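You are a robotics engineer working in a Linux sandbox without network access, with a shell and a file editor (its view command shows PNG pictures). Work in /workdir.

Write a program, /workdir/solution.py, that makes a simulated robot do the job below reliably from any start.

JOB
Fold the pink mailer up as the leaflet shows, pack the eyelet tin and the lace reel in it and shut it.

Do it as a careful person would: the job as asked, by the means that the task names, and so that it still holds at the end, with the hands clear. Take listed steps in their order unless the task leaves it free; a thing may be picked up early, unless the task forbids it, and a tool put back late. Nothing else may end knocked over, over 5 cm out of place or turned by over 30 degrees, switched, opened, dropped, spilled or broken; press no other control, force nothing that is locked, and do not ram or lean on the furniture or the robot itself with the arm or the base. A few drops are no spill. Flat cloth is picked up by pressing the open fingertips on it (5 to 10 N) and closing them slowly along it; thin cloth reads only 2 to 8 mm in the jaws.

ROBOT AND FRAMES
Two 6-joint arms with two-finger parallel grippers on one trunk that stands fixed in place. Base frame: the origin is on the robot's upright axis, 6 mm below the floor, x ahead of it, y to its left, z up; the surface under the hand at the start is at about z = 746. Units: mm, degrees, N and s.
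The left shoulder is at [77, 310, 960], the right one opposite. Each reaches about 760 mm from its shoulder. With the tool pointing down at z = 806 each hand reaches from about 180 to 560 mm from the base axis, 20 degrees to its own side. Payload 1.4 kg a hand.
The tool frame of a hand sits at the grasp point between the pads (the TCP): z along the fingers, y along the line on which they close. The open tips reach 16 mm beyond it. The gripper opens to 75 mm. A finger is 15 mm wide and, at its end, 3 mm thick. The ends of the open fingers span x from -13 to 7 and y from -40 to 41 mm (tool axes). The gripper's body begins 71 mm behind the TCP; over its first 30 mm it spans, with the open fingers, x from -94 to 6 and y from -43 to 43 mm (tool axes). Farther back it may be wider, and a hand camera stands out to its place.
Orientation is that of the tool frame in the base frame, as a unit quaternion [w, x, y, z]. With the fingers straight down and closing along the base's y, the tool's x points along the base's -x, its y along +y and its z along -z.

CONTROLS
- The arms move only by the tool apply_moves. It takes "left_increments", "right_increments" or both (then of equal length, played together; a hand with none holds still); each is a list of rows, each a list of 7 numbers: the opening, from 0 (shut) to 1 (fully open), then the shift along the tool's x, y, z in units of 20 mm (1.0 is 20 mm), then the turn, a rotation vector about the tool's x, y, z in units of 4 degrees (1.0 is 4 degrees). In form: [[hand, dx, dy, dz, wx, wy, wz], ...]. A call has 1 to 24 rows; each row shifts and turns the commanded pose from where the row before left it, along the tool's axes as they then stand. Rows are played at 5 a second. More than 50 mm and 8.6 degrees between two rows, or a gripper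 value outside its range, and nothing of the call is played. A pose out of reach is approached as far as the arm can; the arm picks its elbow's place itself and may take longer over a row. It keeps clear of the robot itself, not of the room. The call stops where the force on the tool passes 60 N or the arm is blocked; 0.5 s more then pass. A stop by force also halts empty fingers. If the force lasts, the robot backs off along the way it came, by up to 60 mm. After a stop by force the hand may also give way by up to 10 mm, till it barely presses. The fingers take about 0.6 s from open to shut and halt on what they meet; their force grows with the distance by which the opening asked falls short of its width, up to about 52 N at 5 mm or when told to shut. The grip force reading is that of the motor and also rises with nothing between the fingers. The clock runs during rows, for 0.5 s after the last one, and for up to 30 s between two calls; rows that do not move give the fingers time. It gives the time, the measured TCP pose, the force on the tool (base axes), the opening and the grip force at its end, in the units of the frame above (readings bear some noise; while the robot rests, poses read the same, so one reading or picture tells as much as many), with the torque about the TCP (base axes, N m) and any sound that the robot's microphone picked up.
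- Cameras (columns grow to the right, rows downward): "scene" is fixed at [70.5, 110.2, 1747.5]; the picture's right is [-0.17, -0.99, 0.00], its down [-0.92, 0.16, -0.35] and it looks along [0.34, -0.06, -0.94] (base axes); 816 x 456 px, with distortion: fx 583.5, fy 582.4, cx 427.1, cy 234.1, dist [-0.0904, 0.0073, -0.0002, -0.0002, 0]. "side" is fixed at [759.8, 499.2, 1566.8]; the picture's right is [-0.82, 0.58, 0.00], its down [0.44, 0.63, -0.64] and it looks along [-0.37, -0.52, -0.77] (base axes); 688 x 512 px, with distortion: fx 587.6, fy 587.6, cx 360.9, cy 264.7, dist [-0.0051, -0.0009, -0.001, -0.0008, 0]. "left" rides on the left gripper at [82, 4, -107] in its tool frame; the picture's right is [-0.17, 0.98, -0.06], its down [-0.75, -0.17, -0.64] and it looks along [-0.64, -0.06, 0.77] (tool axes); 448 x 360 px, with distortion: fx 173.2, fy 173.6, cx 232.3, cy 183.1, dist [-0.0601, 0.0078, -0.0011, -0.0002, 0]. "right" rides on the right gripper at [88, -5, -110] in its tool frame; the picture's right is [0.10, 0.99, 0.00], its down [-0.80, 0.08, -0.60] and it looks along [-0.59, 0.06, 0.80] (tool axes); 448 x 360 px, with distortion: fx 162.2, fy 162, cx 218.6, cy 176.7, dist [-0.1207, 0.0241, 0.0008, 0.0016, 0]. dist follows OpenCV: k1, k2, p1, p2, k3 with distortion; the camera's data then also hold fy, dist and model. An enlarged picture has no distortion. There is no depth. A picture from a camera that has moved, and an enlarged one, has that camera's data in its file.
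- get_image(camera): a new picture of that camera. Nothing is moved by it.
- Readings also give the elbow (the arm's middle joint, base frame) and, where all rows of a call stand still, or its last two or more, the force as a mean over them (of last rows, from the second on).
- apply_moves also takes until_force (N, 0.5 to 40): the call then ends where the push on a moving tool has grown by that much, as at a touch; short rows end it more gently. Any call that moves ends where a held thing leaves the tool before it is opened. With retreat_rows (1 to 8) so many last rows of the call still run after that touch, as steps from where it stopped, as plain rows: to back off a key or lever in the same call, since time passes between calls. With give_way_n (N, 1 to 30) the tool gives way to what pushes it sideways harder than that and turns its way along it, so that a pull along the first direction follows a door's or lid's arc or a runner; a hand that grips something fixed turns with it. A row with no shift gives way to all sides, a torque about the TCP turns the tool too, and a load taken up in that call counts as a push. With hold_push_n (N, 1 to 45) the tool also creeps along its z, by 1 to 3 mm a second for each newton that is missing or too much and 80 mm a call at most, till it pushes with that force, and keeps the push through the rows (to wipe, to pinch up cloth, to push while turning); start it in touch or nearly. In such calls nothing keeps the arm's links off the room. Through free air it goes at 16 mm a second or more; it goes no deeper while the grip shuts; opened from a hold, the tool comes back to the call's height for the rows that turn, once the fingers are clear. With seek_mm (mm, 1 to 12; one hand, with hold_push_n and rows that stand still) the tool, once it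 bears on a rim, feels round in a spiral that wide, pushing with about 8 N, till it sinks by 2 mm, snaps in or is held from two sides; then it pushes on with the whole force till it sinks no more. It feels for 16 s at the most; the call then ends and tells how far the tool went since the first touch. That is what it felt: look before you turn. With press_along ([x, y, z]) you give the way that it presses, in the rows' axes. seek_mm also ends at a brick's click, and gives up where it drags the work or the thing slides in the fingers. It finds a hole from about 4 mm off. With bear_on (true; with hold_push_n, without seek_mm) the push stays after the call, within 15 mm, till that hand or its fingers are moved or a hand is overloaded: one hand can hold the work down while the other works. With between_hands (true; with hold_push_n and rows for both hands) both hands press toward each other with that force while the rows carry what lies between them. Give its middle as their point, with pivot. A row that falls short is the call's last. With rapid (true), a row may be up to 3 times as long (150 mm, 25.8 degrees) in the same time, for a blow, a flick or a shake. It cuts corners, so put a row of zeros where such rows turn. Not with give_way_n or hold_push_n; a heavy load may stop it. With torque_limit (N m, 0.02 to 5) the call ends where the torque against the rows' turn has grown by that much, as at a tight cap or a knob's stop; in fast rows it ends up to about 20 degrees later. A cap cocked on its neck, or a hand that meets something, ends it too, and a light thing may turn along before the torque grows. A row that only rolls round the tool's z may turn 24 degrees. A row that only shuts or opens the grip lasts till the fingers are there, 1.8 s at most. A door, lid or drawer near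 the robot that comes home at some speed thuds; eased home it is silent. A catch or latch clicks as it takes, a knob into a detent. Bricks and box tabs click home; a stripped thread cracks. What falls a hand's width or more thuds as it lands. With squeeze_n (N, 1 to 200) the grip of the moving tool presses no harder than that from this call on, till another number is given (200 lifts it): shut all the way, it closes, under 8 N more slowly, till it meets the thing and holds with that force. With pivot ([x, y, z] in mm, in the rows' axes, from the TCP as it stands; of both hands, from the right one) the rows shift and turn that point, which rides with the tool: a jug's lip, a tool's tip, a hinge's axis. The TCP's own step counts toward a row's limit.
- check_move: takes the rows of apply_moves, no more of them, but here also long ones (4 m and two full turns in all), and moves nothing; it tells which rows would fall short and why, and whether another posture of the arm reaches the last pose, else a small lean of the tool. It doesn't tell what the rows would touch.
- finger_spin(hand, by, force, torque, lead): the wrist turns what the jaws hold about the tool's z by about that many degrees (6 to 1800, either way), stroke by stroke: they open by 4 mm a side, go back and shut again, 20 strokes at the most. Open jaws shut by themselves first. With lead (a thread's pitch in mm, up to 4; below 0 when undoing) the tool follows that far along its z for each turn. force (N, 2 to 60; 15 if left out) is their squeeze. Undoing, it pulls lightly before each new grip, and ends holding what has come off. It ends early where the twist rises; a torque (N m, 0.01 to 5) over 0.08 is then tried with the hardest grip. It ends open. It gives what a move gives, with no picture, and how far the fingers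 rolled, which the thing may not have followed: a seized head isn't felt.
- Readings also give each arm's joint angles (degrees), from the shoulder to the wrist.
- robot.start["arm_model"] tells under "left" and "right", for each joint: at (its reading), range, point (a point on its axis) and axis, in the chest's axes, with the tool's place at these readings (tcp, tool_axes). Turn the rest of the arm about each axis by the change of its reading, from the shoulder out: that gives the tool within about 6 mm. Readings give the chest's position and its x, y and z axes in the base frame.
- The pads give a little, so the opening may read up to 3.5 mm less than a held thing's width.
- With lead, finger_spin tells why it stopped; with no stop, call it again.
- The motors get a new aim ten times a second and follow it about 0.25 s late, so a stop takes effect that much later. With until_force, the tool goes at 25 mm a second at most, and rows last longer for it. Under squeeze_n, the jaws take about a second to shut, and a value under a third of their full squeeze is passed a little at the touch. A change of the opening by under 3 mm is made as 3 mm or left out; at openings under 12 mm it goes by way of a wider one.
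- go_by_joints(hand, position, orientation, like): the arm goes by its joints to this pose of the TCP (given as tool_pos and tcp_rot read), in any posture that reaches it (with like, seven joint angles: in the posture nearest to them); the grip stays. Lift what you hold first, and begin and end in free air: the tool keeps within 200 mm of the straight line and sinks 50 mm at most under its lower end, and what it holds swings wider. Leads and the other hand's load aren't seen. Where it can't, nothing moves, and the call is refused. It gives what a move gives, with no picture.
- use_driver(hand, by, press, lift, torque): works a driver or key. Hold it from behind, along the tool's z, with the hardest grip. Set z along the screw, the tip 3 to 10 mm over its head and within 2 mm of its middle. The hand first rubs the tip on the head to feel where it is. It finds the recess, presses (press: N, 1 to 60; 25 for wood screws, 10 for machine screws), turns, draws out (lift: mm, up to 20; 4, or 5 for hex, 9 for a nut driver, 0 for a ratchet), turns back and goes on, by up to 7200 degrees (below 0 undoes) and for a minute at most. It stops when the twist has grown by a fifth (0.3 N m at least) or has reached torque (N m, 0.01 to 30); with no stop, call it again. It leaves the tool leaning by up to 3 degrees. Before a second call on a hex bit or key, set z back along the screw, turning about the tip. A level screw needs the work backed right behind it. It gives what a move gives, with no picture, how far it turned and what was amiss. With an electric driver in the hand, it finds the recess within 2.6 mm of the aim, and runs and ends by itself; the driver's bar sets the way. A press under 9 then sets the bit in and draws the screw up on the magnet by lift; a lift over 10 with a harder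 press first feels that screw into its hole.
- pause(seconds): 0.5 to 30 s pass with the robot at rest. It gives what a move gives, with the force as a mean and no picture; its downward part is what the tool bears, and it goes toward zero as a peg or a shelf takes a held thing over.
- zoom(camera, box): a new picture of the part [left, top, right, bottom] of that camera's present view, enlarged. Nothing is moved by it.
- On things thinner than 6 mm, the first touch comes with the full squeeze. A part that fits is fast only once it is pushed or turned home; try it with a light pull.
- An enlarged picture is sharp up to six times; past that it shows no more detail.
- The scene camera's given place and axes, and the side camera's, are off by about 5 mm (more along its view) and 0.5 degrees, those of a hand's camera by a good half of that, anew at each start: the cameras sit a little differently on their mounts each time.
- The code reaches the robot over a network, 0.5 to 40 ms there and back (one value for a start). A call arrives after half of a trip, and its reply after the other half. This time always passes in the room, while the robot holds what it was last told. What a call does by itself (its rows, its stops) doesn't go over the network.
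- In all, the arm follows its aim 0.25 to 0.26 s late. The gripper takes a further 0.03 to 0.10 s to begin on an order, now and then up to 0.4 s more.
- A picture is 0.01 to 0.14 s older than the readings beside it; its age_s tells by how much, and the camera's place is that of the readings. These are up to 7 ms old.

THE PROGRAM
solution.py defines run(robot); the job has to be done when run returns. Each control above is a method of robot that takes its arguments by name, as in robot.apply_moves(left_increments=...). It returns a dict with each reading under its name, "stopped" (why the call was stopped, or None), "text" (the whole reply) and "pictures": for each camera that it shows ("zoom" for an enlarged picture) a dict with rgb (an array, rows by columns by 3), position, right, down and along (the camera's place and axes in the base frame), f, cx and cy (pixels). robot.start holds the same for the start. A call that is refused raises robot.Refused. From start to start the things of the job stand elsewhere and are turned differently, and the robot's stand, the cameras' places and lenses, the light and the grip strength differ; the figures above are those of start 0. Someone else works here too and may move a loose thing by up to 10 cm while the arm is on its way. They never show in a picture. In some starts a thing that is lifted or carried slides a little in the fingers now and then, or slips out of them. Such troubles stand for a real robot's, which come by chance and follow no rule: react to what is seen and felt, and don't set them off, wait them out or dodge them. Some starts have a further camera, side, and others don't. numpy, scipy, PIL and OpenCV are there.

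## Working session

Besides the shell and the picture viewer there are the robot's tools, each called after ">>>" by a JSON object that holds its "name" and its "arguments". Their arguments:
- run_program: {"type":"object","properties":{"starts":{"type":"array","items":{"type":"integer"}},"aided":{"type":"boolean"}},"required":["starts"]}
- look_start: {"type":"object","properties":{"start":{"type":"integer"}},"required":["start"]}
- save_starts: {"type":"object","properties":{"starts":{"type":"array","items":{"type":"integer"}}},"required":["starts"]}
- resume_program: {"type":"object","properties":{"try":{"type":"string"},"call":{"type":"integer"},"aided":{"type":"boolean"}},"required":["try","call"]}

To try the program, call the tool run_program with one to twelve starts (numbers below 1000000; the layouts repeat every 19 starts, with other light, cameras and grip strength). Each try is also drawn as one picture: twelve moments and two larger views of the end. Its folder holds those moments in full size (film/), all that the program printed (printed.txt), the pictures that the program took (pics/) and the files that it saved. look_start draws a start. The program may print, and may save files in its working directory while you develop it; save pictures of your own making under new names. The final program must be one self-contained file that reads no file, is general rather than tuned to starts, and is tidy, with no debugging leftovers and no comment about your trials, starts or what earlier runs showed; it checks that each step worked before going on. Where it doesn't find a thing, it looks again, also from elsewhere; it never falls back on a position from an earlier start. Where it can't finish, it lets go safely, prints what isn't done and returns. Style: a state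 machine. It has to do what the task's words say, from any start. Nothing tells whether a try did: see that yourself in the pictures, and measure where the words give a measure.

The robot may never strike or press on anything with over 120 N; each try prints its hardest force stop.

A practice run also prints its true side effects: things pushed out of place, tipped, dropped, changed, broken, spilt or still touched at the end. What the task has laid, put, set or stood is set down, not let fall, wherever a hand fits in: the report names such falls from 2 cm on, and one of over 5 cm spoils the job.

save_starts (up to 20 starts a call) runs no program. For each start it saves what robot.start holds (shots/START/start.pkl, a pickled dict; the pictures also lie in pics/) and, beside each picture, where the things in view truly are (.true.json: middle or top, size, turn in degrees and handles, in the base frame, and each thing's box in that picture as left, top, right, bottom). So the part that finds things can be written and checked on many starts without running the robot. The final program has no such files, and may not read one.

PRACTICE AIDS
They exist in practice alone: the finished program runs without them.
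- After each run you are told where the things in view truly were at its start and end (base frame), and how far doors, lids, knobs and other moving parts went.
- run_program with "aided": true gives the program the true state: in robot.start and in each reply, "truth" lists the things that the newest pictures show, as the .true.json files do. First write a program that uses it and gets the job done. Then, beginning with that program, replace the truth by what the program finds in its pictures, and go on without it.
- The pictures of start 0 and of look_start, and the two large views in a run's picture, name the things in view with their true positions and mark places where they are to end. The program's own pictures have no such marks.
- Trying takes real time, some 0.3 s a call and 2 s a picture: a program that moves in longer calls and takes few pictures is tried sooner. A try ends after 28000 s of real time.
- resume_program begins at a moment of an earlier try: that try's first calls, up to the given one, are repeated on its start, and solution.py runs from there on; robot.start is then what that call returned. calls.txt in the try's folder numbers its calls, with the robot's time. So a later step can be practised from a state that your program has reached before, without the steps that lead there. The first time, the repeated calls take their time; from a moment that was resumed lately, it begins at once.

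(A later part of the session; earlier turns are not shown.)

>>> {"name": "run_program", "arguments": {"starts": [286,265,266,267,268,269,270,271,272,273,274,275]}}

```text
start 286: the program ran to its end; ended at 1092 s after 499 calls; force stops 0; side effects: none; picture: runs/144_start286/film.png
truly, at the start (base frame, mm): pink mailer middle [266.0, 50.0, 742.0], turned -93.0 degrees; eyelet tin middle [370.0, 323.0, 749.0], turned -50.0 degrees; pink mailer inside top [270.0, 50.0, 744.0], turned -93.0 degrees; lace reel middle [392.0, -189.0, 750.0], turned 140.0 degrees; pink mailer right back ear middle [340.0, -50.0, 742.0], turned to 0.0 degrees (shut 90.0, open 0.0); pink mailer right wall top middle [259.0, -92.0, 742.0], turned to -0.0 degrees (shut 90.0, open 0.0); pink mailer right outer wall middle [261.0, -59.0, 742.0], turned to -0.0 degrees (shut 90.0, open 0.0); pink mailer right inner wall middle [258.0, -125.0, 742.0], turned to -0.0 degrees (shut 90.0, open 0.0); pink mailer right lid wing middle [419.0, -46.0, 742.0], turned to 0.0 degrees (shut 90.0, open 0.0); pink mailer left inner wall middle [275.0, 226.0, 742.0], turned to -0.0 degrees (shut 90.0, open 0.0); pink mailer left wall top middle [273.0, 193.0, 742.0], turned to -0.0 degrees (shut 90.0, open 0.0); pink mailer left back ear middle [349.0, 143.0, 742.0], turned to 0.0 degrees (shut 90.0, open 0.0); pink mailer back wall middle [346.0, 46.0, 742.0], turned to -0.0 degrees (shut 90.0, open 0.0); rose button middle [425.0, 421.0, 749.0], turned 145.0 degrees; thumb nut middle [328.0, 418.0, 747.0], turned 141.0 degrees; pink mailer right front ear middle [184.0, -42.0, 742.0], turned to -0.0 degrees (shut 90.0, open 0.0)
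truly, at the end (base frame, mm): pink mailer middle [385.0, -12.0, 742.0], turned -89.0 degrees; eyelet tin middle [392.0, 19.0, 752.0], turned -4.0 degrees; pink mailer inside top [389.0, -12.0, 744.0], turned -89.0 degrees; lace reel middle [389.0, -40.0, 753.0], turned 132.0 degrees; yellow baby t-shirt middle [341.0, -371.0, 762.0], its own corners (two of the hem, then the upper outer ends) [[293.0, -458.0, 743.0], [340.0, -437.0, 763.0], [446.0, -436.0, 744.0], [291.0, -285.0, 742.0]], the middle of its top edge [431.0, -387.0, 749.0], 26% lying open; pink mailer left wall top middle [384.0, 63.0, 803.0], turned to 94.0 degrees (shut 90.0, open 0.0); pink mailer right wall top middle [387.0, -87.0, 804.0], turned to 86.4 degrees (shut 90.0, open 0.0); mailer leaflet middle [607.0, 201.0, 874.0], turned -71.0 degrees; pink mailer left outer wall middle [384.0, 66.0, 773.0], turned to 89.6 degrees (shut 90.0, open 0.0); pink mailer left back ear middle [411.0, 63.0, 771.0], turned to 90.0 degrees (shut 90.0, open 0.0); pink mailer right outer wall middle [387.0, -91.0, 773.0], turned to 89.6 degrees (shut 90.0, open 0.0); pink mailer left inner wall middle [384.0, 59.0, 773.0], turned to 85.3 degrees (shut 90.0, open 0.0); pink mailer right back ear middle [414.0, -87.0, 771.0], turned to 89.4 degrees (shut 90.0, open 0.0); pink mailer left lid wing middle [386.0, 51.0, 779.0], turned to 99.5 degrees (shut 90.0, open 0.0); pink mailer left front ear middle [356.0, 62.0, 772.0], turned to 89.9 degrees (shut 90.0, open 0.0); pink mailer right inner wall middle [386.0, -83.0, 774.0], turned to 93.0 degrees (shut 90.0, open 0.0)
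truly, parts that move: pink mailer right back ear turns from 90 (shut) to 0 (open) degrees: 0 at the start, 0 to 172 on the way, 89.4 at the end; pink mailer right wall top turns from 90 (shut) to 0 (open) degrees: -0 at the start, -0 to 99 on the way, 86.4 at the end; pink mailer right outer wall turns from 90 (shut) to 0 (open) degrees: -0 at the start, -0 to 90.5 on the way, 89.6 at the end; pink mailer right inner wall turns from 90 (shut) to 0 (open) degrees: -0 at the start, -0 to 110.3 on the way, 93 at the end; pink mailer right lid wing turns from 90 (shut) to 0 (open) degrees: 0 at the start, 0 to 165.2 on the way, 97.1 at the end; pink mailer left inner wall turns from 90 (shut) to 0 (open) degrees: -0 at the start, -0 to 109.1 on the way, 85.3 at the end; pink mailer left wall top turns from 90 (shut) to 0 (open) degrees: -0 at the start, -0 to 94.1 on the way, 94 at the end; pink mailer left back ear turns from 90 (shut) to 0 (open) degrees: 0 at the start, 0 to 172 on the way, 90 at the end
The mailer is folded, packed and shut.

start 265: the program ran to its end; ended at 1147 s after 542 calls; force stops 0; side effects: none; picture: runs/144_start265/film.png
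truly, at the start (base frame, mm): pink mailer middle [304.0, 71.0, 734.0], turned -125.0 degrees; eyelet tin middle [524.0, 195.0, 742.0], turned -126.0 degrees; pink mailer inside top [307.0, 69.0, 736.0], turned -125.0 degrees; lace reel middle [372.0, -297.0, 742.0], turned 16.0 degrees; pink mailer left wall top middle [386.0, 188.0, 734.0], turned to -0.0 degrees (shut 90.0, open 0.0); pink mailer left outer wall middle [366.0, 161.0, 734.0], turned to -0.0 degrees (shut 90.0, open 0.0); pink mailer left front ear middle [295.0, 195.0, 734.0], turned to -0.0 degrees (shut 90.0, open 0.0); pink mailer left inner wall middle [405.0, 215.0, 734.0], turned to -0.0 degrees (shut 90.0, open 0.0); book page middle [388.0, 314.0, 747.0], turned -105.0 degrees; pink mailer right back ear middle [312.0, -52.0, 734.0], turned to 0.0 degrees (shut 90.0, open 0.0); pink mailer right lid wing middle [381.0, -92.0, 734.0], turned to 0.0 degrees (shut 90.0, open 0.0); board rest middle [343.0, 326.0, 738.0], turned -105.0 degrees; book page middle [298.0, 338.0, 747.0], turned -105.0 degrees; pink mailer left back ear middle [423.0, 105.0, 734.0], turned to 0.0 degrees (shut 90.0, open 0.0); pink mailer front wall middle [239.0, 117.0, 734.0], turned to 0.0 degrees (shut 90.0, open 0.0); pink mailer right inner wall middle [202.0, -72.0, 734.0], turned to -0.0 degrees (shut 90.0, open 0.0)
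truly, at the end (base frame, mm): pink mailer middle [380.0, -24.0, 734.0], turned -94.0 degrees; eyelet tin middle [376.0, 8.0, 745.0], turned -14.0 degrees; pink mailer inside top [384.0, -24.0, 736.0], turned -94.0 degrees; lace reel middle [377.0, -53.0, 745.0], turned 6.0 degrees; book page middle [390.0, 314.0, 747.0], turned -103.0 degrees; board rest middle [343.0, 326.0, 738.0], turned -105.0 degrees; pink mailer left wall top middle [385.0, 51.0, 795.0], turned to 94.8 degrees (shut 90.0, open 0.0); pink mailer right wall top middle [374.0, -99.0, 796.0], turned to 87.2 degrees (shut 90.0, open 0.0); pink mailer left outer wall middle [385.0, 55.0, 765.0], turned to 89.6 degrees (shut 90.0, open 0.0); pink mailer right back ear middle [401.0, -101.0, 763.0], turned to 89.4 degrees (shut 90.0, open 0.0); pink mailer right outer wall middle [374.0, -102.0, 765.0], turned to 89.5 degrees (shut 90.0, open 0.0); pink mailer left back ear middle [412.0, 49.0, 763.0], turned to 89.4 degrees (shut 90.0, open 0.0); book page middle [298.0, 338.0, 747.0], turned -105.0 degrees; pink mailer left inner wall middle [385.0, 47.0, 765.0], turned to 84.5 degrees (shut 90.0, open 0.0); pink mailer left front ear middle [357.0, 53.0, 764.0], turned to 89.4 degrees (shut 90.0, open 0.0); pink mailer left lid wing middle [385.0, 42.0, 774.0], turned to 93.6 degrees (shut 90.0, open 0.0)
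truly, parts that move: pink mailer left wall top turns from 90 (shut) to 0 (open) degrees: -0 at the start, -0 to 97.9 on the way, 94.8 at the end; pink mailer left outer wall turns from 90 (shut) to 0 (open) degrees: -0 at the start, -0.1 to 91.4 on the way, 89.6 at the end; pink mailer left front ear turns from 90 (shut) to 0 (open) degrees: -0 at the start, -18.4 to 172 on the way, 89.4 at the end; pink mailer left inner wall turns from 90 (shut) to 0 (open) degrees: -0 at the start, -0 to 109.2 on the way, 84.5 at the end; pink mailer right back ear turns from 90 (shut) to 0 (open) degrees: 0 at the start, 0 to 172 on the way, 89.4 at the end; pink mailer right lid wing turns from 90 (shut) to 0 (open) degrees: 0 at the start, -1.2 to 172 on the way, 95.5 at the end; pink mailer left back ear turns from 90 (shut) to 0 (open) degrees: 0 at the start, 0 to 172 on the way, 89.4 at the end; pink mailer front wall turns from 90 (shut) to 0 (open) degrees: 0 at the start, 0 to 143 on the way, 89.3 at the end
pack the eyelet tin: the eyelet tin is not where it lay
pack the eyelet tin: the eyelet tin is not where it lay
pack the eyelet tin: the eyelet tin is not where it lay
pack the eyelet tin: the eyelet tin is not where it lay
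The mailer is folded, packed and shut.

start 266: the program ran to its end; ended at 954 s after 416 calls; force stops 0; side effects: none; picture: runs/144_start266/film.png
truly, at the start (base frame, mm): pink mailer middle [334.0, -16.0, 748.0], turned -101.0 degrees; eyelet tin middle [511.0, 215.0, 754.0], turned -42.0 degrees; pink mailer inside top [338.0, -17.0, 749.0], turned -101.0 degrees; lace reel middle [435.0, -224.0, 755.0], turned 5.0 degrees; pink mailer right wall top middle [307.0, -157.0, 748.0], turned to -0.0 degrees (shut 90.0, open 0.0); pink mailer right inner wall middle [301.0, -189.0, 748.0], turned to -0.0 degrees (shut 90.0, open 0.0); pink mailer right back ear middle [393.0, -126.0, 748.0], turned to 0.0 degrees (shut 90.0, open 0.0); pink mailer right outer wall middle [314.0, -124.0, 748.0], turned to -0.0 degrees (shut 90.0, open 0.0); pink mailer right lid wing middle [472.0, -134.0, 748.0], turned to 0.0 degrees (shut 90.0, open 0.0); pink mailer right front ear middle [240.0, -96.0, 748.0], turned to -0.0 degrees (shut 90.0, open 0.0); spacer strip middle [227.0, 436.0, 759.0], turned 12.0 degrees; board rest middle [239.0, 494.0, 752.0], turned -6.0 degrees; spacer strip middle [240.0, 534.0, 759.0], turned -12.0 degrees; pink mailer back wall middle [413.0, -32.0, 748.0], turned to -0.0 degrees (shut 90.0, open 0.0); spacer strip middle [237.0, 389.0, 759.0], turned 12.0 degrees; spacer strip middle [178.0, 485.0, 755.0], turned -26.0 degrees
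truly, at the end (base frame, mm): pink mailer middle [379.0, -34.0, 748.0], turned -91.0 degrees; eyelet tin middle [370.0, -5.0, 757.0], turned -3.0 degrees; pink mailer inside top [383.0, -34.0, 749.0], turned -91.0 degrees; lace reel middle [377.0, -61.0, 758.0], turned -12.0 degrees; thumb nut middle [466.0, 308.0, 752.0], turned 102.0 degrees; book page middle [356.0, 318.0, 760.0], turned -78.0 degrees; pink mailer right wall top middle [378.0, -110.0, 809.0], turned to 86.7 degrees (shut 90.0, open 0.0); pink mailer left wall top middle [380.0, 41.0, 809.0], turned to 94.8 degrees (shut 90.0, open 0.0); board rest middle [316.0, 310.0, 751.0], turned -78.0 degrees; pink mailer right outer wall middle [378.0, -113.0, 779.0], turned to 89.6 degrees (shut 90.0, open 0.0); pink mailer right back ear middle [405.0, -110.0, 776.0], turned to 89.4 degrees (shut 90.0, open 0.0); thumb nut middle [421.0, 359.0, 752.0], turned 143.0 degrees; pink mailer left outer wall middle [380.0, 44.0, 779.0], turned to 89.6 degrees (shut 90.0, open 0.0); pink mailer left back ear middle [407.0, 40.0, 776.0], turned to 89.4 degrees (shut 90.0, open 0.0); pink mailer right inner wall middle [378.0, -106.0, 780.0], turned to 92.6 degrees (shut 90.0, open 0.0); pink mailer right lid wing middle [380.0, -100.0, 784.0], turned to 94.4 degrees (shut 90.0, open 0.0)
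truly, parts that move: pink mailer right wall top turns from 90 (shut) to 0 (open) degrees: -0 at the start, -0 to 98.6 on the way, 86.7 at the end; pink mailer right inner wall turns from 90 (shut) to 0 (open) degrees: -0 at the start, -0 to 109.7 on the way, 92.6 at the end; pink mailer right back ear turns from 90 (shut) to 0 (open) degrees: 0 at the start, 0 to 172 on the way, 89.4 at the end; pink mailer right outer wall turns from 90 (shut) to 0 (open) degrees: -0 at the start, -0 to 90.8 on the way, 89.6 at the end; pink mailer right lid wing turns from 90 (shut) to 0 (open) degrees: 0 at the start, -0.5 to 162.6 on the way, 94.4 at the end; pink mailer right front ear turns from 90 (shut) to 0 (open) degrees: -0 at the start, -12.7 to 172 on the way, 89.4 at the end; pink mailer back wall turns from 90 (shut) to 0 (open) degrees: -0 at the start, -0 to 91.3 on the way, 91.2 at the end; pink mailer left inner wall turns from 90 (shut) to 0 (open) degrees: -0 at the start, -0 to 109.4 on the way, 84.5 at the end
The mailer is folded, packed and shut.

start 267: the program ran to its end; ended at 1081 s after 494 calls; force stops 0; side effects: none; picture: runs/144_start267/film.png
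truly, at the start (base frame, mm): pink mailer middle [266.0, 50.0, 742.0], turned -93.0 degrees; eyelet tin middle [370.0, 323.0, 749.0], turned -50.0 degrees; pink mailer inside top [270.0, 50.0, 744.0], turned -93.0 degrees; lace reel middle [392.0, -189.0, 750.0], turned 140.0 degrees; yellow baby t-shirt middle [341.0, -371.0, 762.0], its own corners (two of the hem, then the upper outer ends) [[293.0, -458.0, 743.0], [340.0, -437.0, 763.0], [446.0, -436.0, 744.0], [291.0, -285.0, 742.0]], the middle of its top edge [431.0, -387.0, 749.0], 26% lying open; pink mailer left inner wall middle [275.0, 226.0, 742.0], turned to -0.0 degrees (shut 90.0, open 0.0); pink mailer left wall top middle [273.0, 193.0, 742.0], turned to -0.0 degrees (shut 90.0, open 0.0); thumb nut middle [328.0, 418.0, 747.0], turned 141.0 degrees; pink mailer left back ear middle [349.0, 143.0, 742.0], turned to 0.0 degrees (shut 90.0, open 0.0); pink mailer left outer wall middle [272.0, 159.0, 742.0], turned to -0.0 degrees (shut 90.0, open 0.0); rose button middle [425.0, 421.0, 749.0], turned 145.0 degrees; book page middle [235.0, 407.0, 755.0], turned -73.0 degrees; pink mailer left lid wing middle [428.0, 132.0, 742.0], turned to 0.0 degrees (shut 90.0, open 0.0); board rest middle [195.0, 395.0, 746.0], turned -73.0 degrees; pink mailer left front ear middle [193.0, 150.0, 742.0], turned to -0.0 degrees (shut 90.0, open 0.0); mailer leaflet middle [607.0, 201.0, 874.0], turned -71.0 degrees
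truly, at the end (base frame, mm): pink mailer middle [379.0, -29.0, 742.0], turned -90.0 degrees; eyelet tin middle [383.0, 3.0, 752.0], turned -2.0 degrees; pink mailer inside top [383.0, -29.0, 744.0], turned -90.0 degrees; lace reel middle [384.0, -57.0, 753.0], turned 118.0 degrees; yellow baby t-shirt middle [341.0, -371.0, 762.0], its own corners (two of the hem, then the upper outer ends) [[293.0, -458.0, 743.0], [340.0, -437.0, 763.0], [446.0, -436.0, 744.0], [291.0, -285.0, 742.0]], the middle of its top edge [431.0, -387.0, 749.0], 26% lying open; pink mailer left wall top middle [379.0, 47.0, 803.0], turned to 91.3 degrees (shut 90.0, open 0.0); pink mailer right wall top middle [380.0, -104.0, 804.0], turned to 87.0 degrees (shut 90.0, open 0.0); mailer leaflet middle [607.0, 201.0, 874.0], turned -71.0 degrees; pink mailer left outer wall middle [379.0, 50.0, 773.0], turned to 89.6 degrees (shut 90.0, open 0.0); pink mailer left back ear middle [406.0, 46.0, 771.0], turned to 90.0 degrees (shut 90.0, open 0.0); pink mailer right outer wall middle [380.0, -107.0, 773.0], turned to 89.5 degrees (shut 90.0, open 0.0); pink mailer right back ear middle [407.0, -104.0, 771.0], turned to 89.4 degrees (shut 90.0, open 0.0); pink mailer left inner wall middle [379.0, 43.0, 774.0], turned to 88.1 degrees (shut 90.0, open 0.0); pink mailer right inner wall middle [380.0, -100.0, 774.0], turned to 92.3 degrees (shut 90.0, open 0.0); pink mailer left lid wing middle [381.0, 37.0, 779.0], turned to 94.6 degrees (shut 90.0, open 0.0); pink mailer left front ear middle [351.0, 46.0, 772.0], turned to 90.0 degrees (shut 90.0, open 0.0)
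truly, parts that move: pink mailer left inner wall turns from 90 (shut) to 0 (open) degrees: -0 at the start, -0 to 108.5 on the way, 88.1 at the end; pink mailer left wall top turns from 90 (shut) to 0 (open) degrees: -0 at the start, -0 to 92 on the way, 91.3 at the end; pink mailer left back ear turns from 90 (shut) to 0 (open) degrees: 0 at the start, 0 to 172 on the way, 90 at the end; pink mailer left outer wall turns from 90 (shut) to 0 (open) degrees: -0 at the start, -0 to 91.4 on the way, 89.6 at the end; pink mailer left lid wing turns from 90 (shut) to 0 (open) degrees: 0 at the start, -0.9 to 164.6 on the way, 94.6 at the end; pink mailer left front ear turns from 90 (shut) to 0 (open) degrees: -0 at the start, -10.1 to 172 on the way, 90 at the end; pink mailer back wall turns from 90 (shut) to 0 (open) degrees: -0 at the start, -0 to 91.3 on the way, 91.2 at the end; pink mailer lid turns from 90 (shut) to 0 (open) degrees: -0 at the start, -4.4 to 91.5 on the way, 91.5 at the end
The mailer is folded, packed and shut.

start 268: the program ran to its end; ended at 1106 s after 517 calls; force stops 0; side effects: none; picture: runs/144_start268/film.png
truly, at the start (base frame, mm): pink mailer middle [381.0, -137.0, 743.0], turned -97.0 degrees; eyelet tin middle [517.0, 48.0, 750.0], turned 59.0 degrees; pink mailer inside top [385.0, -138.0, 744.0], turned -97.0 degrees; lace reel middle [427.0, -336.0, 750.0], turned 111.0 degrees; yellow baby t-shirt middle [326.0, -571.0, 763.0], its own corners (two of the hem, then the upper outer ends) [[250.0, -637.0, 743.0], [302.0, -632.0, 763.0], [402.0, -668.0, 744.0], [307.0, -473.0, 743.0]], the middle of its top edge [405.0, -617.0, 750.0], 26% lying open; spacer strip middle [449.0, 363.0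, 754.0], turned -25.0 degrees; spacer strip middle [452.0, 398.0, 754.0], turned -11.0 degrees; spacer strip middle [433.0, 302.0, 752.0], turned -11.0 degrees; board rest middle [473.0, 397.0, 747.0], turned -44.0 degrees; spacer strip middle [471.0, 493.0, 749.0], turned -11.0 degrees; book page middle [427.0, 209.0, 754.0], turned -101.0 degrees; spacer strip middle [513.0, 459.0, 754.0], turned 6.0 degrees; board rest middle [473.0, 200.0, 746.0], turned -101.0 degrees; book page middle [519.0, 190.0, 754.0], turned -101.0 degrees; book back board middle [594.0, 369.0, 765.0], turned -101.0 degrees; book page middle [476.0, 639.0, 755.0], turned -106.0 degrees
truly, at the end (base frame, mm): pink mailer middle [374.0, -34.0, 743.0], turned -90.0 degrees; eyelet tin middle [378.0, -68.0, 753.0], turned -2.0 degrees; pink mailer inside top [378.0, -34.0, 745.0], turned -90.0 degrees; lace reel middle [384.0, -13.0, 753.0], turned 110.0 degrees; book page middle [427.0, 209.0, 754.0], turned -101.0 degrees; board rest middle [473.0, 200.0, 746.0], turned -101.0 degrees; spacer strip middle [433.0, 302.0, 752.0], turned -11.0 degrees; book page middle [519.0, 190.0, 754.0], turned -101.0 degrees; pink mailer left wall top middle [375.0, 41.0, 804.0], turned to 94.8 degrees (shut 90.0, open 0.0); pink mailer right wall top middle [374.0, -110.0, 804.0], turned to 86.6 degrees (shut 90.0, open 0.0); pink mailer left outer wall middle [375.0, 44.0, 774.0], turned to 89.6 degrees (shut 90.0, open 0.0); pink mailer left back ear middle [402.0, 40.0, 772.0], turned to 89.4 degrees (shut 90.0, open 0.0); pink mailer left inner wall middle [375.0, 37.0, 774.0], turned to 84.5 degrees (shut 90.0, open 0.0); pink mailer right outer wall middle [373.0, -113.0, 774.0], turned to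 89.6 degrees (shut 90.0, open 0.0); pink mailer left lid wing middle [376.0, 30.0, 781.0], turned to 97.7 degrees (shut 90.0, open 0.0); pink mailer right back ear middle [401.0, -110.0, 772.0], turned to 89.4 degrees (shut 90.0, open 0.0)
truly, parts that move: pink mailer right inner wall turns from 90 (shut) to 0 (open) degrees: -0 at the start, -0 to 109.6 on the way, 92.8 at the end; pink mailer right wall top turns from 90 (shut) to 0 (open) degrees: -0 at the start, -0 to 98.5 on the way, 86.6 at the end; pink mailer right front ear turns from 90 (shut) to 0 (open) degrees: -0 at the start, -10.2 to 172 on the way, 89.4 at the end; pink mailer right outer wall turns from 90 (shut) to 0 (open) degrees: -0 at the start, -0 to 90.7 on the way, 89.6 at the end; pink mailer right back ear turns from 90 (shut) to 0 (open) degrees: 0 at the start, 0 to 172 on the way, 89.4 at the end; pink mailer left inner wall turns from 90 (shut) to 0 (open) degrees: -0 at the start, -0 to 109 on the way, 84.5 at the end; pink mailer left wall top turns from 90 (shut) to 0 (open) degrees: -0 at the start, -0 to 95.2 on the way, 94.8 at the end; pink mailer left outer wall turns from 90 (shut) to 0 (open) degrees: -0 at the start, -0 to 91.2 on the way, 89.6 at the end
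move the eyelet tin aside: the eyelet tin is not where it lay
The mailer is folded, packed and shut.

start 269: the program ran to its end; ended at 1073 s after 458 calls; force stops 0; side effects: none; picture: runs/144_start269/film.png
truly, at the start (base frame, mm): pink mailer middle [363.0, -92.0, 744.0], turned -91.0 degrees; eyelet tin middle [591.0, 98.0, 752.0], turned -33.0 degrees; pink mailer inside top [367.0, -92.0, 746.0], turned -91.0 degrees; lace reel middle [594.0, -360.0, 751.0], turned -3.0 degrees; yellow baby t-shirt middle [322.0, -553.0, 764.0], its own corners (two of the hem, then the upper outer ends) [[243.0, -614.0, 745.0], [295.0, -612.0, 765.0], [392.0, -653.0, 746.0], [309.0, -454.0, 744.0]], the middle of its top edge [398.0, -603.0, 751.0], 26% lying open; board rest middle [461.0, 431.0, 748.0], turned -13.0 degrees; spacer strip middle [488.0, 361.0, 753.0], turned -15.0 degrees; spacer strip middle [500.0, 408.0, 752.0], turned -15.0 degrees; spacer strip middle [494.0, 311.0, 751.0], turned -31.0 degrees; spacer strip middle [529.0, 481.0, 751.0], turned -8.0 degrees; spacer strip middle [525.0, 503.0, 752.0], turned -15.0 degrees; book page middle [438.0, 186.0, 757.0], turned -97.0 degrees; pink mailer right inner wall middle [360.0, -268.0, 744.0], turned to -0.0 degrees (shut 90.0, open 0.0); board rest middle [479.0, 181.0, 748.0], turned -97.0 degrees; pink mailer right wall top middle [360.0, -235.0, 744.0], turned to -0.0 degrees (shut 90.0, open 0.0); book page middle [520.0, 176.0, 757.0], turned -97.0 degrees
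truly, at the end (base frame, mm): pink mailer middle [378.0, -18.0, 745.0], turned -89.0 degrees; eyelet tin middle [369.0, 5.0, 755.0], turned -11.0 degrees; pink mailer inside top [382.0, -18.0, 746.0], turned -89.0 degrees; lace reel middle [377.0, -55.0, 754.0], turned -6.0 degrees; book page middle [438.0, 186.0, 757.0], turned -97.0 degrees; board rest middle [479.0, 181.0, 748.0], turned -97.0 degrees; book page middle [520.0, 176.0, 757.0], turned -97.0 degrees; spacer strip middle [494.0, 311.0, 751.0], turned -31.0 degrees; pink mailer left wall top middle [377.0, 57.0, 805.0], turned to 94.8 degrees (shut 90.0, open 0.0); pink mailer right wall top middle [379.0, -93.0, 806.0], turned to 86.8 degrees (shut 90.0, open 0.0); pink mailer left outer wall middle [377.0, 61.0, 775.0], turned to 89.6 degrees (shut 90.0, open 0.0); pink mailer left back ear middle [404.0, 57.0, 773.0], turned to 89.4 degrees (shut 90.0, open 0.0); pink mailer left lid wing middle [375.0, 47.0, 793.0], turned to 94.8 degrees (shut 90.0, open 0.0); pink mailer right outer wall middle [379.0, -96.0, 775.0], turned to 89.6 degrees (shut 90.0, open 0.0); pink mailer left inner wall middle [377.0, 53.0, 775.0], turned to 84.5 degrees (shut 90.0, open 0.0); pink mailer right back ear middle [406.0, -93.0, 773.0], turned to 89.8 degrees (shut 90.0, open 0.0)
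truly, parts that move: pink mailer right inner wall turns from 90 (shut) to 0 (open) degrees: -0 at the start, -0 to 109.7 on the way, 92.6 at the end; pink mailer right wall top turns from 90 (shut) to 0 (open) degrees: -0 at the start, -0 to 98.3 on the way, 86.8 at the end; pink mailer right front ear turns from 90 (shut) to 0 (open) degrees: -0 at the start, -20.2 to 172 on the way, 89.8 at the end; pink mailer right outer wall turns from 90 (shut) to 0 (open) degrees: -0 at the start, -0 to 90.7 on the way, 89.6 at the end; pink mailer right back ear turns from 90 (shut) to 0 (open) degrees: 0 at the start, 0 to 172 on the way, 89.8 at the end; pink mailer left inner wall turns from 90 (shut) to 0 (open) degrees: -0 at the start, -0 to 109.3 on the way, 84.5 at the end; pink mailer left wall top turns from 90 (shut) to 0 (open) degrees: -0 at the start, -0 to 95.6 on the way, 94.8 at the end; pink mailer left outer wall turns from 90 (shut) to 0 (open) degrees: -0 at the start, -0 to 92.1 on the way, 89.6 at the end
Not done: make the lid stay down

start 270: the program ran to its end; ended at 1061 s after 487 calls; force stops 0; side effects: none; picture: runs/144_start270/film.png
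truly, at the start (base frame, mm): pink mailer middle [436.0, -11.0, 743.0], turned -81.0 degrees; eyelet tin middle [687.0, 296.0, 750.0], turned -120.0 degrees; pink mailer inside top [440.0, -11.0, 745.0], turned -81.0 degrees; lace reel middle [616.0, -177.0, 751.0], turned -180.0 degrees; pink mailer right front ear middle [374.0, -118.0, 743.0], turned to -0.0 degrees (shut 90.0, open 0.0); pink mailer front wall middle [358.0, -23.0, 743.0], turned to 0.0 degrees (shut 90.0, open 0.0); pink mailer right outer wall middle [453.0, -119.0, 743.0], turned to -0.0 degrees (shut 90.0, open 0.0); pink mailer right wall top middle [458.0, -152.0, 743.0], turned to -0.0 degrees (shut 90.0, open 0.0); pink mailer right inner wall middle [463.0, -185.0, 743.0], turned to -0.0 degrees (shut 90.0, open 0.0); spacer strip middle [440.0, 521.0, 754.0], turned -3.0 degrees; spacer strip middle [437.0, 474.0, 744.0], turned -3.0 degrees; pink mailer left front ear middle [345.0, 72.0, 743.0], turned to -0.0 degrees (shut 90.0, open 0.0); pink mailer right back ear middle [528.0, -95.0, 743.0], turned to 0.0 degrees (shut 90.0, open 0.0); spacer strip middle [443.0, 569.0, 754.0], turned -3.0 degrees; board rest middle [422.0, 603.0, 747.0], turned 20.0 degrees; pink mailer back wall middle [515.0, 1.0, 743.0], turned to -0.0 degrees (shut 90.0, open 0.0)
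truly, at the end (base frame, mm): pink mailer middle [371.0, -30.0, 743.0], turned -90.0 degrees; eyelet tin middle [362.0, -1.0, 753.0], turned 179.0 degrees; pink mailer inside top [375.0, -30.0, 745.0], turned -90.0 degrees; lace reel middle [368.0, -57.0, 754.0], turned 167.0 degrees; book page middle [461.0, 335.0, 755.0], turned -114.0 degrees; pink mailer right wall top middle [371.0, -105.0, 804.0], turned to 87.7 degrees (shut 90.0, open 0.0); yellow baby t-shirt middle [452.0, -408.0, 763.0], its own corners (two of the hem, then the upper outer ends) [[387.0, -483.0, 743.0], [438.0, -472.0, 763.0], [541.0, -493.0, 745.0], [421.0, -313.0, 743.0]], the middle of its top edge [537.0, -442.0, 750.0], 26% lying open; pink mailer left wall top middle [370.0, 45.0, 804.0], turned to 94.7 degrees (shut 90.0, open 0.0); board rest middle [502.0, 316.0, 746.0], turned -114.0 degrees; pink mailer right outer wall middle [371.0, -109.0, 774.0], turned to 89.5 degrees (shut 90.0, open 0.0); pink mailer right back ear middle [398.0, -105.0, 772.0], turned to 89.4 degrees (shut 90.0, open 0.0); pink mailer left outer wall middle [370.0, 48.0, 774.0], turned to 89.6 degrees (shut 90.0, open 0.0); pink mailer right inner wall middle [371.0, -102.0, 775.0], turned to 91.6 degrees (shut 90.0, open 0.0); book page middle [543.0, 298.0, 755.0], turned -114.0 degrees; pink mailer left back ear middle [397.0, 45.0, 772.0], turned to 89.4 degrees (shut 90.0, open 0.0); pink mailer right lid wing middle [372.0, -95.0, 780.0], turned to 95.7 degrees (shut 90.0, open 0.0)
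truly, parts that move: pink mailer right front ear turns from 90 (shut) to 0 (open) degrees: -0 at the start, -14.1 to 172 on the way, 89.4 at the end; pink mailer front wall turns from 90 (shut) to 0 (open) degrees: 0 at the start, 0 to 141.6 on the way, 89.2 at the end; pink mailer right outer wall turns from 90 (shut) to 0 (open) degrees: -0 at the start, -0 to 90.8 on the way, 89.5 at the end; pink mailer right wall top turns from 90 (shut) to 0 (open) degrees: -0 at the start, -0 to 98.2 on the way, 87.7 at the end; pink mailer right inner wall turns from 90 (shut) to 0 (open) degrees: -0 at the start, -0 to 111.7 on the way, 91.6 at the end; pink mailer left front ear turns from 90 (shut) to 0 (open) degrees: -0 at the start, -14.1 to 172 on the way, 89.4 at the end; pink mailer right back ear turns from 90 (shut) to 0 (open) degrees: 0 at the start, 0 to 172 on the way, 89.4 at the end; pink mailer back wall turns from 90 (shut) to 0 (open) degrees: -0 at the start, -0 to 91.3 on the way, 91.2 at the end
The mailer is folded, packed and shut.

start 271: the program ran to its end; ended at 1042 s after 495 calls; force stops 0; side effects: none; picture: runs/144_start271/film.png
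truly, at the start (base frame, mm): pink mailer middle [234.0, 114.0, 734.0], turned -90.0 degrees; eyelet tin middle [370.0, 318.0, 741.0], turned -57.0 degrees; pink mailer inside top [238.0, 114.0, 736.0], turned -90.0 degrees; lace reel middle [479.0, 22.0, 741.0], turned 160.0 degrees; yellow baby t-shirt middle [372.0, -384.0, 754.0], its own corners (two of the hem, then the upper outer ends) [[325.0, -472.0, 734.0], [372.0, -450.0, 755.0], [477.0, -446.0, 736.0], [319.0, -299.0, 734.0]], the middle of its top edge [462.0, -398.0, 741.0], 26% lying open; book page middle [255.0, 405.0, 746.0], turned -77.0 degrees; thumb nut middle [332.0, 436.0, 738.0], turned 47.0 degrees; rose button middle [376.0, 397.0, 740.0], turned 149.0 degrees; board rest middle [215.0, 396.0, 738.0], turned -77.0 degrees; pink mailer left inner wall middle [233.0, 290.0, 734.0], turned to -0.0 degrees (shut 90.0, open 0.0); book page middle [175.0, 387.0, 746.0], turned -77.0 degrees; thumb nut middle [373.0, 478.0, 738.0], turned 63.0 degrees; pink mailer left wall top middle [233.0, 257.0, 734.0], turned to -0.0 degrees (shut 90.0, open 0.0); pink mailer left back ear middle [311.0, 211.0, 734.0], turned to 0.0 degrees (shut 90.0, open 0.0); pink mailer left outer wall middle [233.0, 223.0, 734.0], turned to -0.0 degrees (shut 90.0, open 0.0); spacer strip middle [153.0, 465.0, 735.0], turned 8.0 degrees
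truly, at the end (base frame, mm): pink mailer middle [375.0, -31.0, 734.0], turned -92.0 degrees; eyelet tin middle [379.0, -2.0, 744.0], turned -2.0 degrees; pink mailer inside top [379.0, -32.0, 736.0], turned -92.0 degrees; lace reel middle [378.0, -63.0, 744.0], turned 127.0 degrees; yellow baby t-shirt middle [372.0, -384.0, 754.0], its own corners (two of the hem, then the upper outer ends) [[325.0, -472.0, 734.0], [372.0, -450.0, 755.0], [477.0, -446.0, 736.0], [319.0, -299.0, 734.0]], the middle of its top edge [462.0, -398.0, 741.0], 26% lying open; pink mailer left wall top middle [377.0, 44.0, 795.0], turned to 94.8 degrees (shut 90.0, open 0.0); pink mailer right wall top middle [373.0, -107.0, 796.0], turned to 86.2 degrees (shut 90.0, open 0.0); pink mailer left outer wall middle [378.0, 47.0, 765.0], turned to 89.6 degrees (shut 90.0, open 0.0); pink mailer left back ear middle [404.0, 43.0, 763.0], turned to 89.4 degrees (shut 90.0, open 0.0); pink mailer right outer wall middle [373.0, -110.0, 765.0], turned to 89.6 degrees (shut 90.0, open 0.0); pink mailer right back ear middle [400.0, -107.0, 763.0], turned to 89.4 degrees (shut 90.0, open 0.0); pink mailer left inner wall middle [377.0, 40.0, 765.0], turned to 84.5 degrees (shut 90.0, open 0.0); pink mailer left front ear middle [349.0, 45.0, 764.0], turned to 89.4 degrees (shut 90.0, open 0.0); pink mailer left lid wing middle [379.0, 33.0, 771.0], turned to 96.1 degrees (shut 90.0, open 0.0); pink mailer right inner wall middle [373.0, -103.0, 766.0], turned to 93.1 degrees (shut 90.0, open 0.0); pink mailer right lid wing middle [375.0, -95.0, 771.0], turned to 98.9 degrees (shut 90.0, open 0.0)
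truly, parts that move: pink mailer left inner wall turns from 90 (shut) to 0 (open) degrees: -0 at the start, -0 to 108.6 on the way, 84.5 at the end; pink mailer left wall top turns from 90 (shut) to 0 (open) degrees: -0 at the start, -0 to 95 on the way, 94.8 at the end; pink mailer left back ear turns from 90 (shut) to 0 (open) degrees: 0 at the start, 0 to 172 on the way, 89.4 at the end; pink mailer left outer wall turns from 90 (shut) to 0 (open) degrees: -0 at the start, -0.1 to 91.3 on the way, 89.6 at the end; pink mailer left front ear turns from 90 (shut) to 0 (open) degrees: -0 at the start, -9.2 to 172 on the way, 89.4 at the end; pink mailer left lid wing turns from 90 (shut) to 0 (open) degrees: 0 at the start, -0.5 to 166.4 on the way, 96.1 at the end; pink mailer back wall turns from 90 (shut) to 0 (open) degrees: -0 at the start, -0 to 91.3 on the way, 91.2 at the end; pink mailer lid turns from 90 (shut) to 0 (open) degrees: -0 at the start, -4.1 to 91.5 on the way, 91.5 at the end
move the lace reel aside: the lace reel is not where it lay
The mailer is folded, packed and shut.

start 272: the program ran to its end; ended at 1033 s after 483 calls; force stops 0; side effects: none; picture: runs/144_start272/film.png
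truly, at the start (base frame, mm): pink mailer middle [429.0, 142.0, 742.0], turned -77.0 degrees; eyelet tin middle [597.0, 7.0, 749.0], turned 24.0 degrees; pink mailer inside top [433.0, 143.0, 743.0], turned -77.0 degrees; lace reel middle [538.0, 385.0, 750.0], turned 135.0 degrees; spacer strip middle [264.0, 632.0, 751.0], turned 13.0 degrees; spacer strip middle [252.0, 566.0, 749.0], turned 37.0 degrees; spacer strip middle [285.0, 539.0, 751.0], turned 12.0 degrees; board rest middle [275.0, 635.0, 745.0], turned 24.0 degrees; spacer strip middle [244.0, 673.0, 751.0], turned 6.0 degrees; spacer strip middle [244.0, 724.0, 751.0], turned 13.0 degrees; book page middle [319.0, 449.0, 754.0], turned -77.0 degrees; book back board middle [406.0, 664.0, 762.0], turned -77.0 degrees; board rest middle [364.0, 460.0, 746.0], turned -77.0 degrees; book page middle [410.0, 470.0, 754.0], turned -77.0 degrees; yellow baby t-shirt middle [543.0, -305.0, 762.0], its own corners (two of the hem, then the upper outer ends) [[501.0, -395.0, 742.0], [546.0, -370.0, 762.0], [651.0, -362.0, 743.0], [486.0, -223.0, 741.0]], the middle of its top edge [634.0, -314.0, 748.0], 26% lying open; thumb nut middle [490.0, 566.0, 746.0], turned 119.0 degrees
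truly, at the end (base frame, mm): pink mailer middle [382.0, -18.0, 742.0], turned -90.0 degrees; eyelet tin middle [392.0, -52.0, 752.0], turned 1.0 degrees; pink mailer inside top [386.0, -18.0, 743.0], turned -90.0 degrees; lace reel middle [384.0, 8.0, 753.0], turned 126.0 degrees; yellow baby t-shirt middle [540.0, -305.0, 761.0], its own corners (two of the hem, then the upper outer ends) [[501.0, -395.0, 742.0], [547.0, -370.0, 763.0], [652.0, -359.0, 744.0], [483.0, -224.0, 741.0]], the middle of its top edge [633.0, -313.0, 748.0], 27% lying open; pink mailer right wall top middle [383.0, -93.0, 803.0], turned to 87.1 degrees (shut 90.0, open 0.0); pink mailer left wall top middle [382.0, 57.0, 803.0], turned to 88.8 degrees (shut 90.0, open 0.0); pink mailer right outer wall middle [383.0, -97.0, 773.0], turned to 89.5 degrees (shut 90.0, open 0.0); pink mailer left outer wall middle [382.0, 60.0, 773.0], turned to 89.6 degrees (shut 90.0, open 0.0); pink mailer right back ear middle [410.0, -93.0, 770.0], turned to 89.4 degrees (shut 90.0, open 0.0); pink mailer left back ear middle [409.0, 57.0, 770.0], turned to 90.1 degrees (shut 90.0, open 0.0); pink mailer right inner wall middle [383.0, -89.0, 773.0], turned to 92.2 degrees (shut 90.0, open 0.0); pink mailer left inner wall middle [382.0, 53.0, 773.0], turned to 90.5 degrees (shut 90.0, open 0.0); pink mailer right lid wing middle [384.0, -82.0, 779.0], turned to 96.7 degrees (shut 90.0, open 0.0); pink mailer right front ear middle [355.0, -93.0, 771.0], turned to 89.4 degrees (shut 90.0, open 0.0); pink mailer left lid wing middle [383.0, 45.0, 779.0], turned to 101.0 degrees (shut 90.0, open 0.0)
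truly, parts that move: pink mailer left inner wall turns from 90 (shut) to 0 (open) degrees: -0 at the start, -0 to 109.7 on the way, 90.5 at the end; pink mailer left wall top turns from 90 (shut) to 0 (open) degrees: -0 at the start, -0 to 94.7 on the way, 88.8 at the end; pink mailer left front ear turns from 90 (shut) to 0 (open) degrees: -0 at the start, -11.7 to 172 on the way, 90 at the end; pink mailer left outer wall turns from 90 (shut) to 0 (open) degrees: -0 at the start, -0 to 90.9 on the way, 89.6 at the end; pink mailer left back ear turns from 90 (shut) to 0 (open) degrees: 0 at the start, 0 to 172 on the way, 90.1 at the end; pink mailer left lid wing turns from 90 (shut) to 0 (open) degrees: 0 at the start, -1.5 to 172 on the way, 101 at the end; pink mailer back wall turns from 90 (shut) to 0 (open) degrees: -0 at the start, -0 to 91.3 on the way, 91.3 at the end; pink mailer lid turns from 90 (shut) to 0 (open) degrees: -0 at the start, -3.6 to 91.5 on the way, 91.5 at the end
The mailer is folded, packed and shut.

start 273: the program ran to its end; ended at 1112 s after 477 calls; force stops 0; side effects: none; picture: runs/144_start273/film.png
truly, at the start (base frame, mm): pink mailer middle [268.0, -76.0, 735.0], turned -128.0 degrees; eyelet tin middle [466.0, 153.0, 742.0], turned 123.0 degrees; pink mailer inside top [271.0, -79.0, 736.0], turned -128.0 degrees; lace reel middle [230.0, -335.0, 742.0], turned -101.0 degrees; pink mailer left front ear middle [266.0, 48.0, 735.0], turned to -0.0 degrees (shut 90.0, open 0.0); pink mailer left outer wall middle [335.0, 9.0, 735.0], turned to -0.0 degrees (shut 90.0, open 0.0); pink mailer left wall top middle [356.0, 36.0, 735.0], turned to -0.0 degrees (shut 90.0, open 0.0); pink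 mailer front wall middle [206.0, -27.0, 735.0], turned to 0.0 degrees (shut 90.0, open 0.0); pink mailer left inner wall middle [377.0, 62.0, 735.0], turned to -0.0 degrees (shut 90.0, open 0.0); pink mailer left back ear middle [389.0, -49.0, 735.0], turned to 0.0 degrees (shut 90.0, open 0.0); pink mailer right lid wing middle [336.0, -244.0, 735.0], turned to 0.0 degrees (shut 90.0, open 0.0); pink mailer back wall middle [330.0, -126.0, 735.0], turned to -0.0 degrees (shut 90.0, open 0.0); pink mailer right back ear middle [269.0, -200.0, 735.0], turned to 0.0 degrees (shut 90.0, open 0.0); pink mailer right front ear middle [147.0, -104.0, 735.0], turned to -0.0 degrees (shut 90.0, open 0.0); pink mailer lid middle [391.0, -174.0, 735.0], turned to -0.0 degrees (shut 90.0, open 0.0); pink mailer right outer wall middle [200.0, -162.0, 735.0], turned to -0.0 degrees (shut 90.0, open 0.0)
truly, at the end (base frame, mm): pink mailer middle [363.0, -23.0, 735.0], turned -90.0 degrees; eyelet tin middle [365.0, 6.0, 745.0], turned 178.0 degrees; pink mailer inside top [367.0, -23.0, 736.0], turned -90.0 degrees; book page middle [387.0, 262.0, 747.0], turned -98.0 degrees; board rest middle [340.0, 269.0, 738.0], turned -98.0 degrees; book page middle [294.0, 276.0, 747.0], turned -98.0 degrees; thumb nut middle [516.0, 239.0, 739.0], turned 58.0 degrees; pink mailer left wall top middle [363.0, 52.0, 795.0], turned to 94.8 degrees (shut 90.0, open 0.0); pink mailer right wall top middle [363.0, -98.0, 796.0], turned to 86.5 degrees (shut 90.0, open 0.0); thumb nut middle [437.0, 349.0, 739.0], turned 22.0 degrees; pink mailer left outer wall middle [363.0, 56.0, 765.0], turned to 89.6 degrees (shut 90.0, open 0.0); pink mailer left back ear middle [390.0, 52.0, 763.0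], turned to 89.4 degrees (shut 90.0, open 0.0); pink mailer right outer wall middle [363.0, -102.0, 765.0], turned to 89.6 degrees (shut 90.0, open 0.0); pink mailer right back ear middle [390.0, -98.0, 763.0], turned to 89.4 degrees (shut 90.0, open 0.0); pink mailer left inner wall middle [363.0, 48.0, 765.0], turned to 84.5 degrees (shut 90.0, open 0.0); pink mailer right inner wall middle [363.0, -94.0, 766.0], turned to 92.8 degrees (shut 90.0, open 0.0)
truly, parts that move: pink mailer left front ear turns from 90 (shut) to 0 (open) degrees: -0 at the start, -14.2 to 172 on the way, 89.4 at the end; pink mailer left outer wall turns from 90 (shut) to 0 (open) degrees: -0 at the start, -0 to 91.1 on the way, 89.6 at the end; pink mailer left wall top turns from 90 (shut) to 0 (open) degrees: -0 at the start, -0 to 95 on the way, 94.8 at the end; pink mailer front wall turns from 90 (shut) to 0 (open) degrees: 0 at the start, 0 to 141.7 on the way, 89.2 at the end; pink mailer left inner wall turns from 90 (shut) to 0 (open) degrees: -0 at the start, -0 to 110.3 on the way, 84.5 at the end; pink mailer left back ear turns from 90 (shut) to 0 (open) degrees: 0 at the start, 0 to 172 on the way, 89.4 at the end; pink mailer right lid wing turns from 90 (shut) to 0 (open) degrees: 0 at the start, -1.4 to 165.5 on the way, 94.9 at the end; pink mailer back wall turns from 90 (shut) to 0 (open) degrees: -0 at the start, -0 to 91.3 on the way, 91.2 at the end
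The mailer is folded, packed and shut.

start 274: the program ran to its end; ended at 1087 s after 502 calls; force stops 0; side effects: none; picture: runs/144_start274/film.png
truly, at the start (base frame, mm): pink mailer middle [369.0, 134.0, 740.0], turned -69.0 degrees; eyelet tin middle [570.0, 6.0, 746.0], turned -132.0 degrees; pink mailer inside top [373.0, 136.0, 741.0], turned -69.0 degrees; lace reel middle [415.0, 370.0, 747.0], turned 105.0 degrees; pink mailer left inner wall middle [307.0, 299.0, 740.0], turned to -0.0 degrees (shut 90.0, open 0.0); pink mailer left wall top middle [319.0, 268.0, 740.0], turned to -0.0 degrees (shut 90.0, open 0.0); pink mailer left outer wall middle [331.0, 236.0, 740.0], turned to -0.0 degrees (shut 90.0, open 0.0); pink mailer left back ear middle [408.0, 252.0, 740.0], turned to 0.0 degrees (shut 90.0, open 0.0); yellow baby t-shirt middle [484.0, -269.0, 760.0], its own corners (two of the hem, then the upper outer ends) [[443.0, -360.0, 740.0], [488.0, -335.0, 760.0], [593.0, -325.0, 741.0], [426.0, -188.0, 739.0]], the middle of its top edge [575.0, -278.0, 747.0], 26% lying open; pink mailer left front ear middle [262.0, 197.0, 740.0], turned to -0.0 degrees (shut 90.0, open 0.0); pink mailer left lid wing middle [485.0, 273.0, 740.0], turned to 0.0 degrees (shut 90.0, open 0.0); book page middle [341.0, 503.0, 751.0], turned -77.0 degrees; book page middle [248.0, 481.0, 751.0], turned -77.0 degrees; board rest middle [295.0, 492.0, 743.0], turned -77.0 degrees; thumb nut middle [430.0, 479.0, 744.0], turned 132.0 degrees; pink mailer back wall middle [444.0, 162.0, 740.0], turned to -0.0 degrees (shut 90.0, open 0.0)
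truly, at the end (base frame, mm): pink mailer middle [378.0, -24.0, 740.0], turned -92.0 degrees; eyelet tin middle [376.0, 7.0, 749.0], turned 175.0 degrees; pink mailer inside top [382.0, -24.0, 741.0], turned -92.0 degrees; lace reel middle [374.0, -50.0, 750.0], turned 94.0 degrees; yellow baby t-shirt middle [484.0, -269.0, 759.0], its own corners (two of the hem, then the upper outer ends) [[443.0, -360.0, 740.0], [488.0, -334.0, 757.0], [593.0, -325.0, 740.0], [429.0, -187.0, 739.0]], the middle of its top edge [574.0, -278.0, 746.0], 26% lying open; pink mailer right wall top middle [375.0, -99.0, 801.0], turned to 87.1 degrees (shut 90.0, open 0.0); pink mailer left wall top middle [380.0, 51.0, 801.0], turned to 93.8 degrees (shut 90.0, open 0.0); pink mailer right outer wall middle [375.0, -102.0, 771.0], turned to 89.5 degrees (shut 90.0, open 0.0); pink mailer right back ear middle [402.0, -100.0, 769.0], turned to 89.4 degrees (shut 90.0, open 0.0); pink mailer left outer wall middle [380.0, 55.0, 771.0], turned to 89.6 degrees (shut 90.0, open 0.0); pink mailer right inner wall middle [375.0, -95.0, 772.0], turned to 92.2 degrees (shut 90.0, open 0.0); pink mailer left back ear middle [407.0, 50.0, 769.0], turned to 90.0 degrees (shut 90.0, open 0.0); pink mailer right lid wing middle [376.0, -90.0, 778.0], turned to 93.2 degrees (shut 90.0, open 0.0); pink mailer left inner wall middle [380.0, 48.0, 771.0], turned to 85.5 degrees (shut 90.0, open 0.0); pink mailer right front ear middle [347.0, -98.0, 769.0], turned to 89.4 degrees (shut 90.0, open 0.0); pink mailer left lid wing middle [381.0, 40.0, 779.0], turned to 98.2 degrees (shut 90.0, open 0.0)
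truly, parts that move: pink mailer left inner wall turns from 90 (shut) to 0 (open) degrees: -0 at the start, -0 to 109.4 on the way, 85.5 at the end; pink mailer left wall top turns from 90 (shut) to 0 (open) degrees: -0 at the start, -0 to 95.8 on the way, 93.8 at the end; pink mailer left outer wall turns from 90 (shut) to 0 (open) degrees: -0 at the start, -0 to 91.4 on the way, 89.6 at the end; pink mailer left back ear turns from 90 (shut) to 0 (open) degrees: 0 at the start, 0 to 172 on the way, 90 at the end; pink mailer left front ear turns from 90 (shut) to 0 (open) degrees: -0 at the start, -9.2 to 172 on the way, 89.9 at the end; pink mailer left lid wing turns from 90 (shut) to 0 (open) degrees: 0 at the start, -0.9 to 169.6 on the way, 98.2 at the end; pink mailer back wall turns from 90 (shut) to 0 (open) degrees: -0 at the start, -0.1 to 91.3 on the way, 91 at the end; pink mailer lid turns from 90 (shut) to 0 (open) degrees: -0 at the start, -3.5 to 91.5 on the way, 89.4 at the end
The mailer is folded, packed and shut.

start 275: the program ran to its end; ended at 1044 s after 474 calls; force stops 0; side effects: none; picture: runs/144_start275/film.png
truly, at the start (base frame, mm): pink mailer middle [330.0, -178.0, 737.0], turned -107.0 degrees; eyelet tin middle [513.0, -26.0, 744.0], turned 96.0 degrees; pink mailer inside top [334.0, -179.0, 739.0], turned -107.0 degrees; lace reel middle [499.0, -405.0, 745.0], turned -115.0 degrees; board rest middle [364.0, 350.0, 741.0], turned -30.0 degrees; spacer strip middle [400.0, 349.0, 746.0], turned -11.0 degrees; spacer strip middle [409.0, 410.0, 747.0], turned 0.0 degrees; spacer strip middle [402.0, 312.0, 744.0], turned -24.0 degrees; yellow baby t-shirt middle [284.0, -576.0, 757.0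], its own corners (two of the hem, then the upper outer ends) [[209.0, -641.0, 737.0], [261.0, -637.0, 758.0], [360.0, -672.0, 739.0], [266.0, -478.0, 737.0]], the middle of its top edge [363.0, -621.0, 744.0], 26% lying open; spacer strip middle [418.0, 438.0, 747.0], turned -11.0 degrees; pink mailer right inner wall middle [278.0, -346.0, 737.0], turned to -0.0 degrees (shut 90.0, open 0.0); pink mailer right wall top middle [288.0, -315.0, 737.0], turned to -0.0 degrees (shut 90.0, open 0.0); spacer strip middle [427.0, 482.0, 738.0], turned -11.0 degrees; pink mailer right back ear middle [376.0, -293.0, 737.0], turned to 0.0 degrees (shut 90.0, open 0.0); book page middle [415.0, 206.0, 749.0], turned -120.0 degrees; pink mailer right outer wall middle [298.0, -282.0, 737.0], turned to -0.0 degrees (shut 90.0, open 0.0)
truly, at the end (base frame, mm): pink mailer middle [387.0, -19.0, 737.0], turned -89.0 degrees; eyelet tin middle [387.0, -48.0, 747.0], turned 1.0 degrees; pink mailer inside top [391.0, -18.0, 739.0], turned -89.0 degrees; lace reel middle [393.0, 11.0, 748.0], turned -100.0 degrees; book page middle [415.0, 206.0, 749.0], turned -120.0 degrees; board rest middle [453.0, 184.0, 741.0], turned -120.0 degrees; book page middle [490.0, 163.0, 749.0], turned -120.0 degrees; spacer strip middle [402.0, 312.0, 744.0], turned -24.0 degrees; pink mailer left wall top middle [386.0, 57.0, 798.0], turned to 94.8 degrees (shut 90.0, open 0.0); spacer strip middle [400.0, 349.0, 746.0], turned -11.0 degrees; thumb nut middle [539.0, 267.0, 741.0], turned 104.0 degrees; pink mailer right wall top middle [388.0, -94.0, 798.0], turned to 87.3 degrees (shut 90.0, open 0.0); board rest middle [364.0, 350.0, 741.0], turned -30.0 degrees; pink mailer left outer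 wall middle [386.0, 60.0, 768.0], turned to 89.6 degrees (shut 90.0, open 0.0); pink mailer left back ear middle [413.0, 57.0, 766.0], turned to 89.4 degrees (shut 90.0, open 0.0); pink mailer right outer wall middle [388.0, -97.0, 768.0], turned to 89.5 degrees (shut 90.0, open 0.0)
truly, parts that move: pink mailer right inner wall turns from 90 (shut) to 0 (open) degrees: -0 at the start, -0 to 109.2 on the way, 92 at the end; pink mailer right wall top turns from 90 (shut) to 0 (open) degrees: -0 at the start, -0 to 98.2 on the way, 87.3 at the end; pink mailer right back ear turns from 90 (shut) to 0 (open) degrees: 0 at the start, 0 to 172 on the way, 89.4 at the end; pink mailer right outer wall turns from 90 (shut) to 0 (open) degrees: -0 at the start, -0 to 90.7 on the way, 89.5 at the end; pink mailer right front ear turns from 90 (shut) to 0 (open) degrees: -0 at the start, -27.9 to 172 on the way, 89.4 at the end; pink mailer left inner wall turns from 90 (shut) to 0 (open) degrees: -0 at the start, -0 to 109.9 on the way, 84.5 at the end; pink mailer left wall top turns from 90 (shut) to 0 (open) degrees: -0 at the start, -0 to 96.9 on the way, 94.8 at the end; pink mailer left outer wall turns from 90 (shut) to 0 (open) degrees: -0 at the start, -0 to 91.2 on the way, 89.6 at the end
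The mailer is folded, packed and shut.
```

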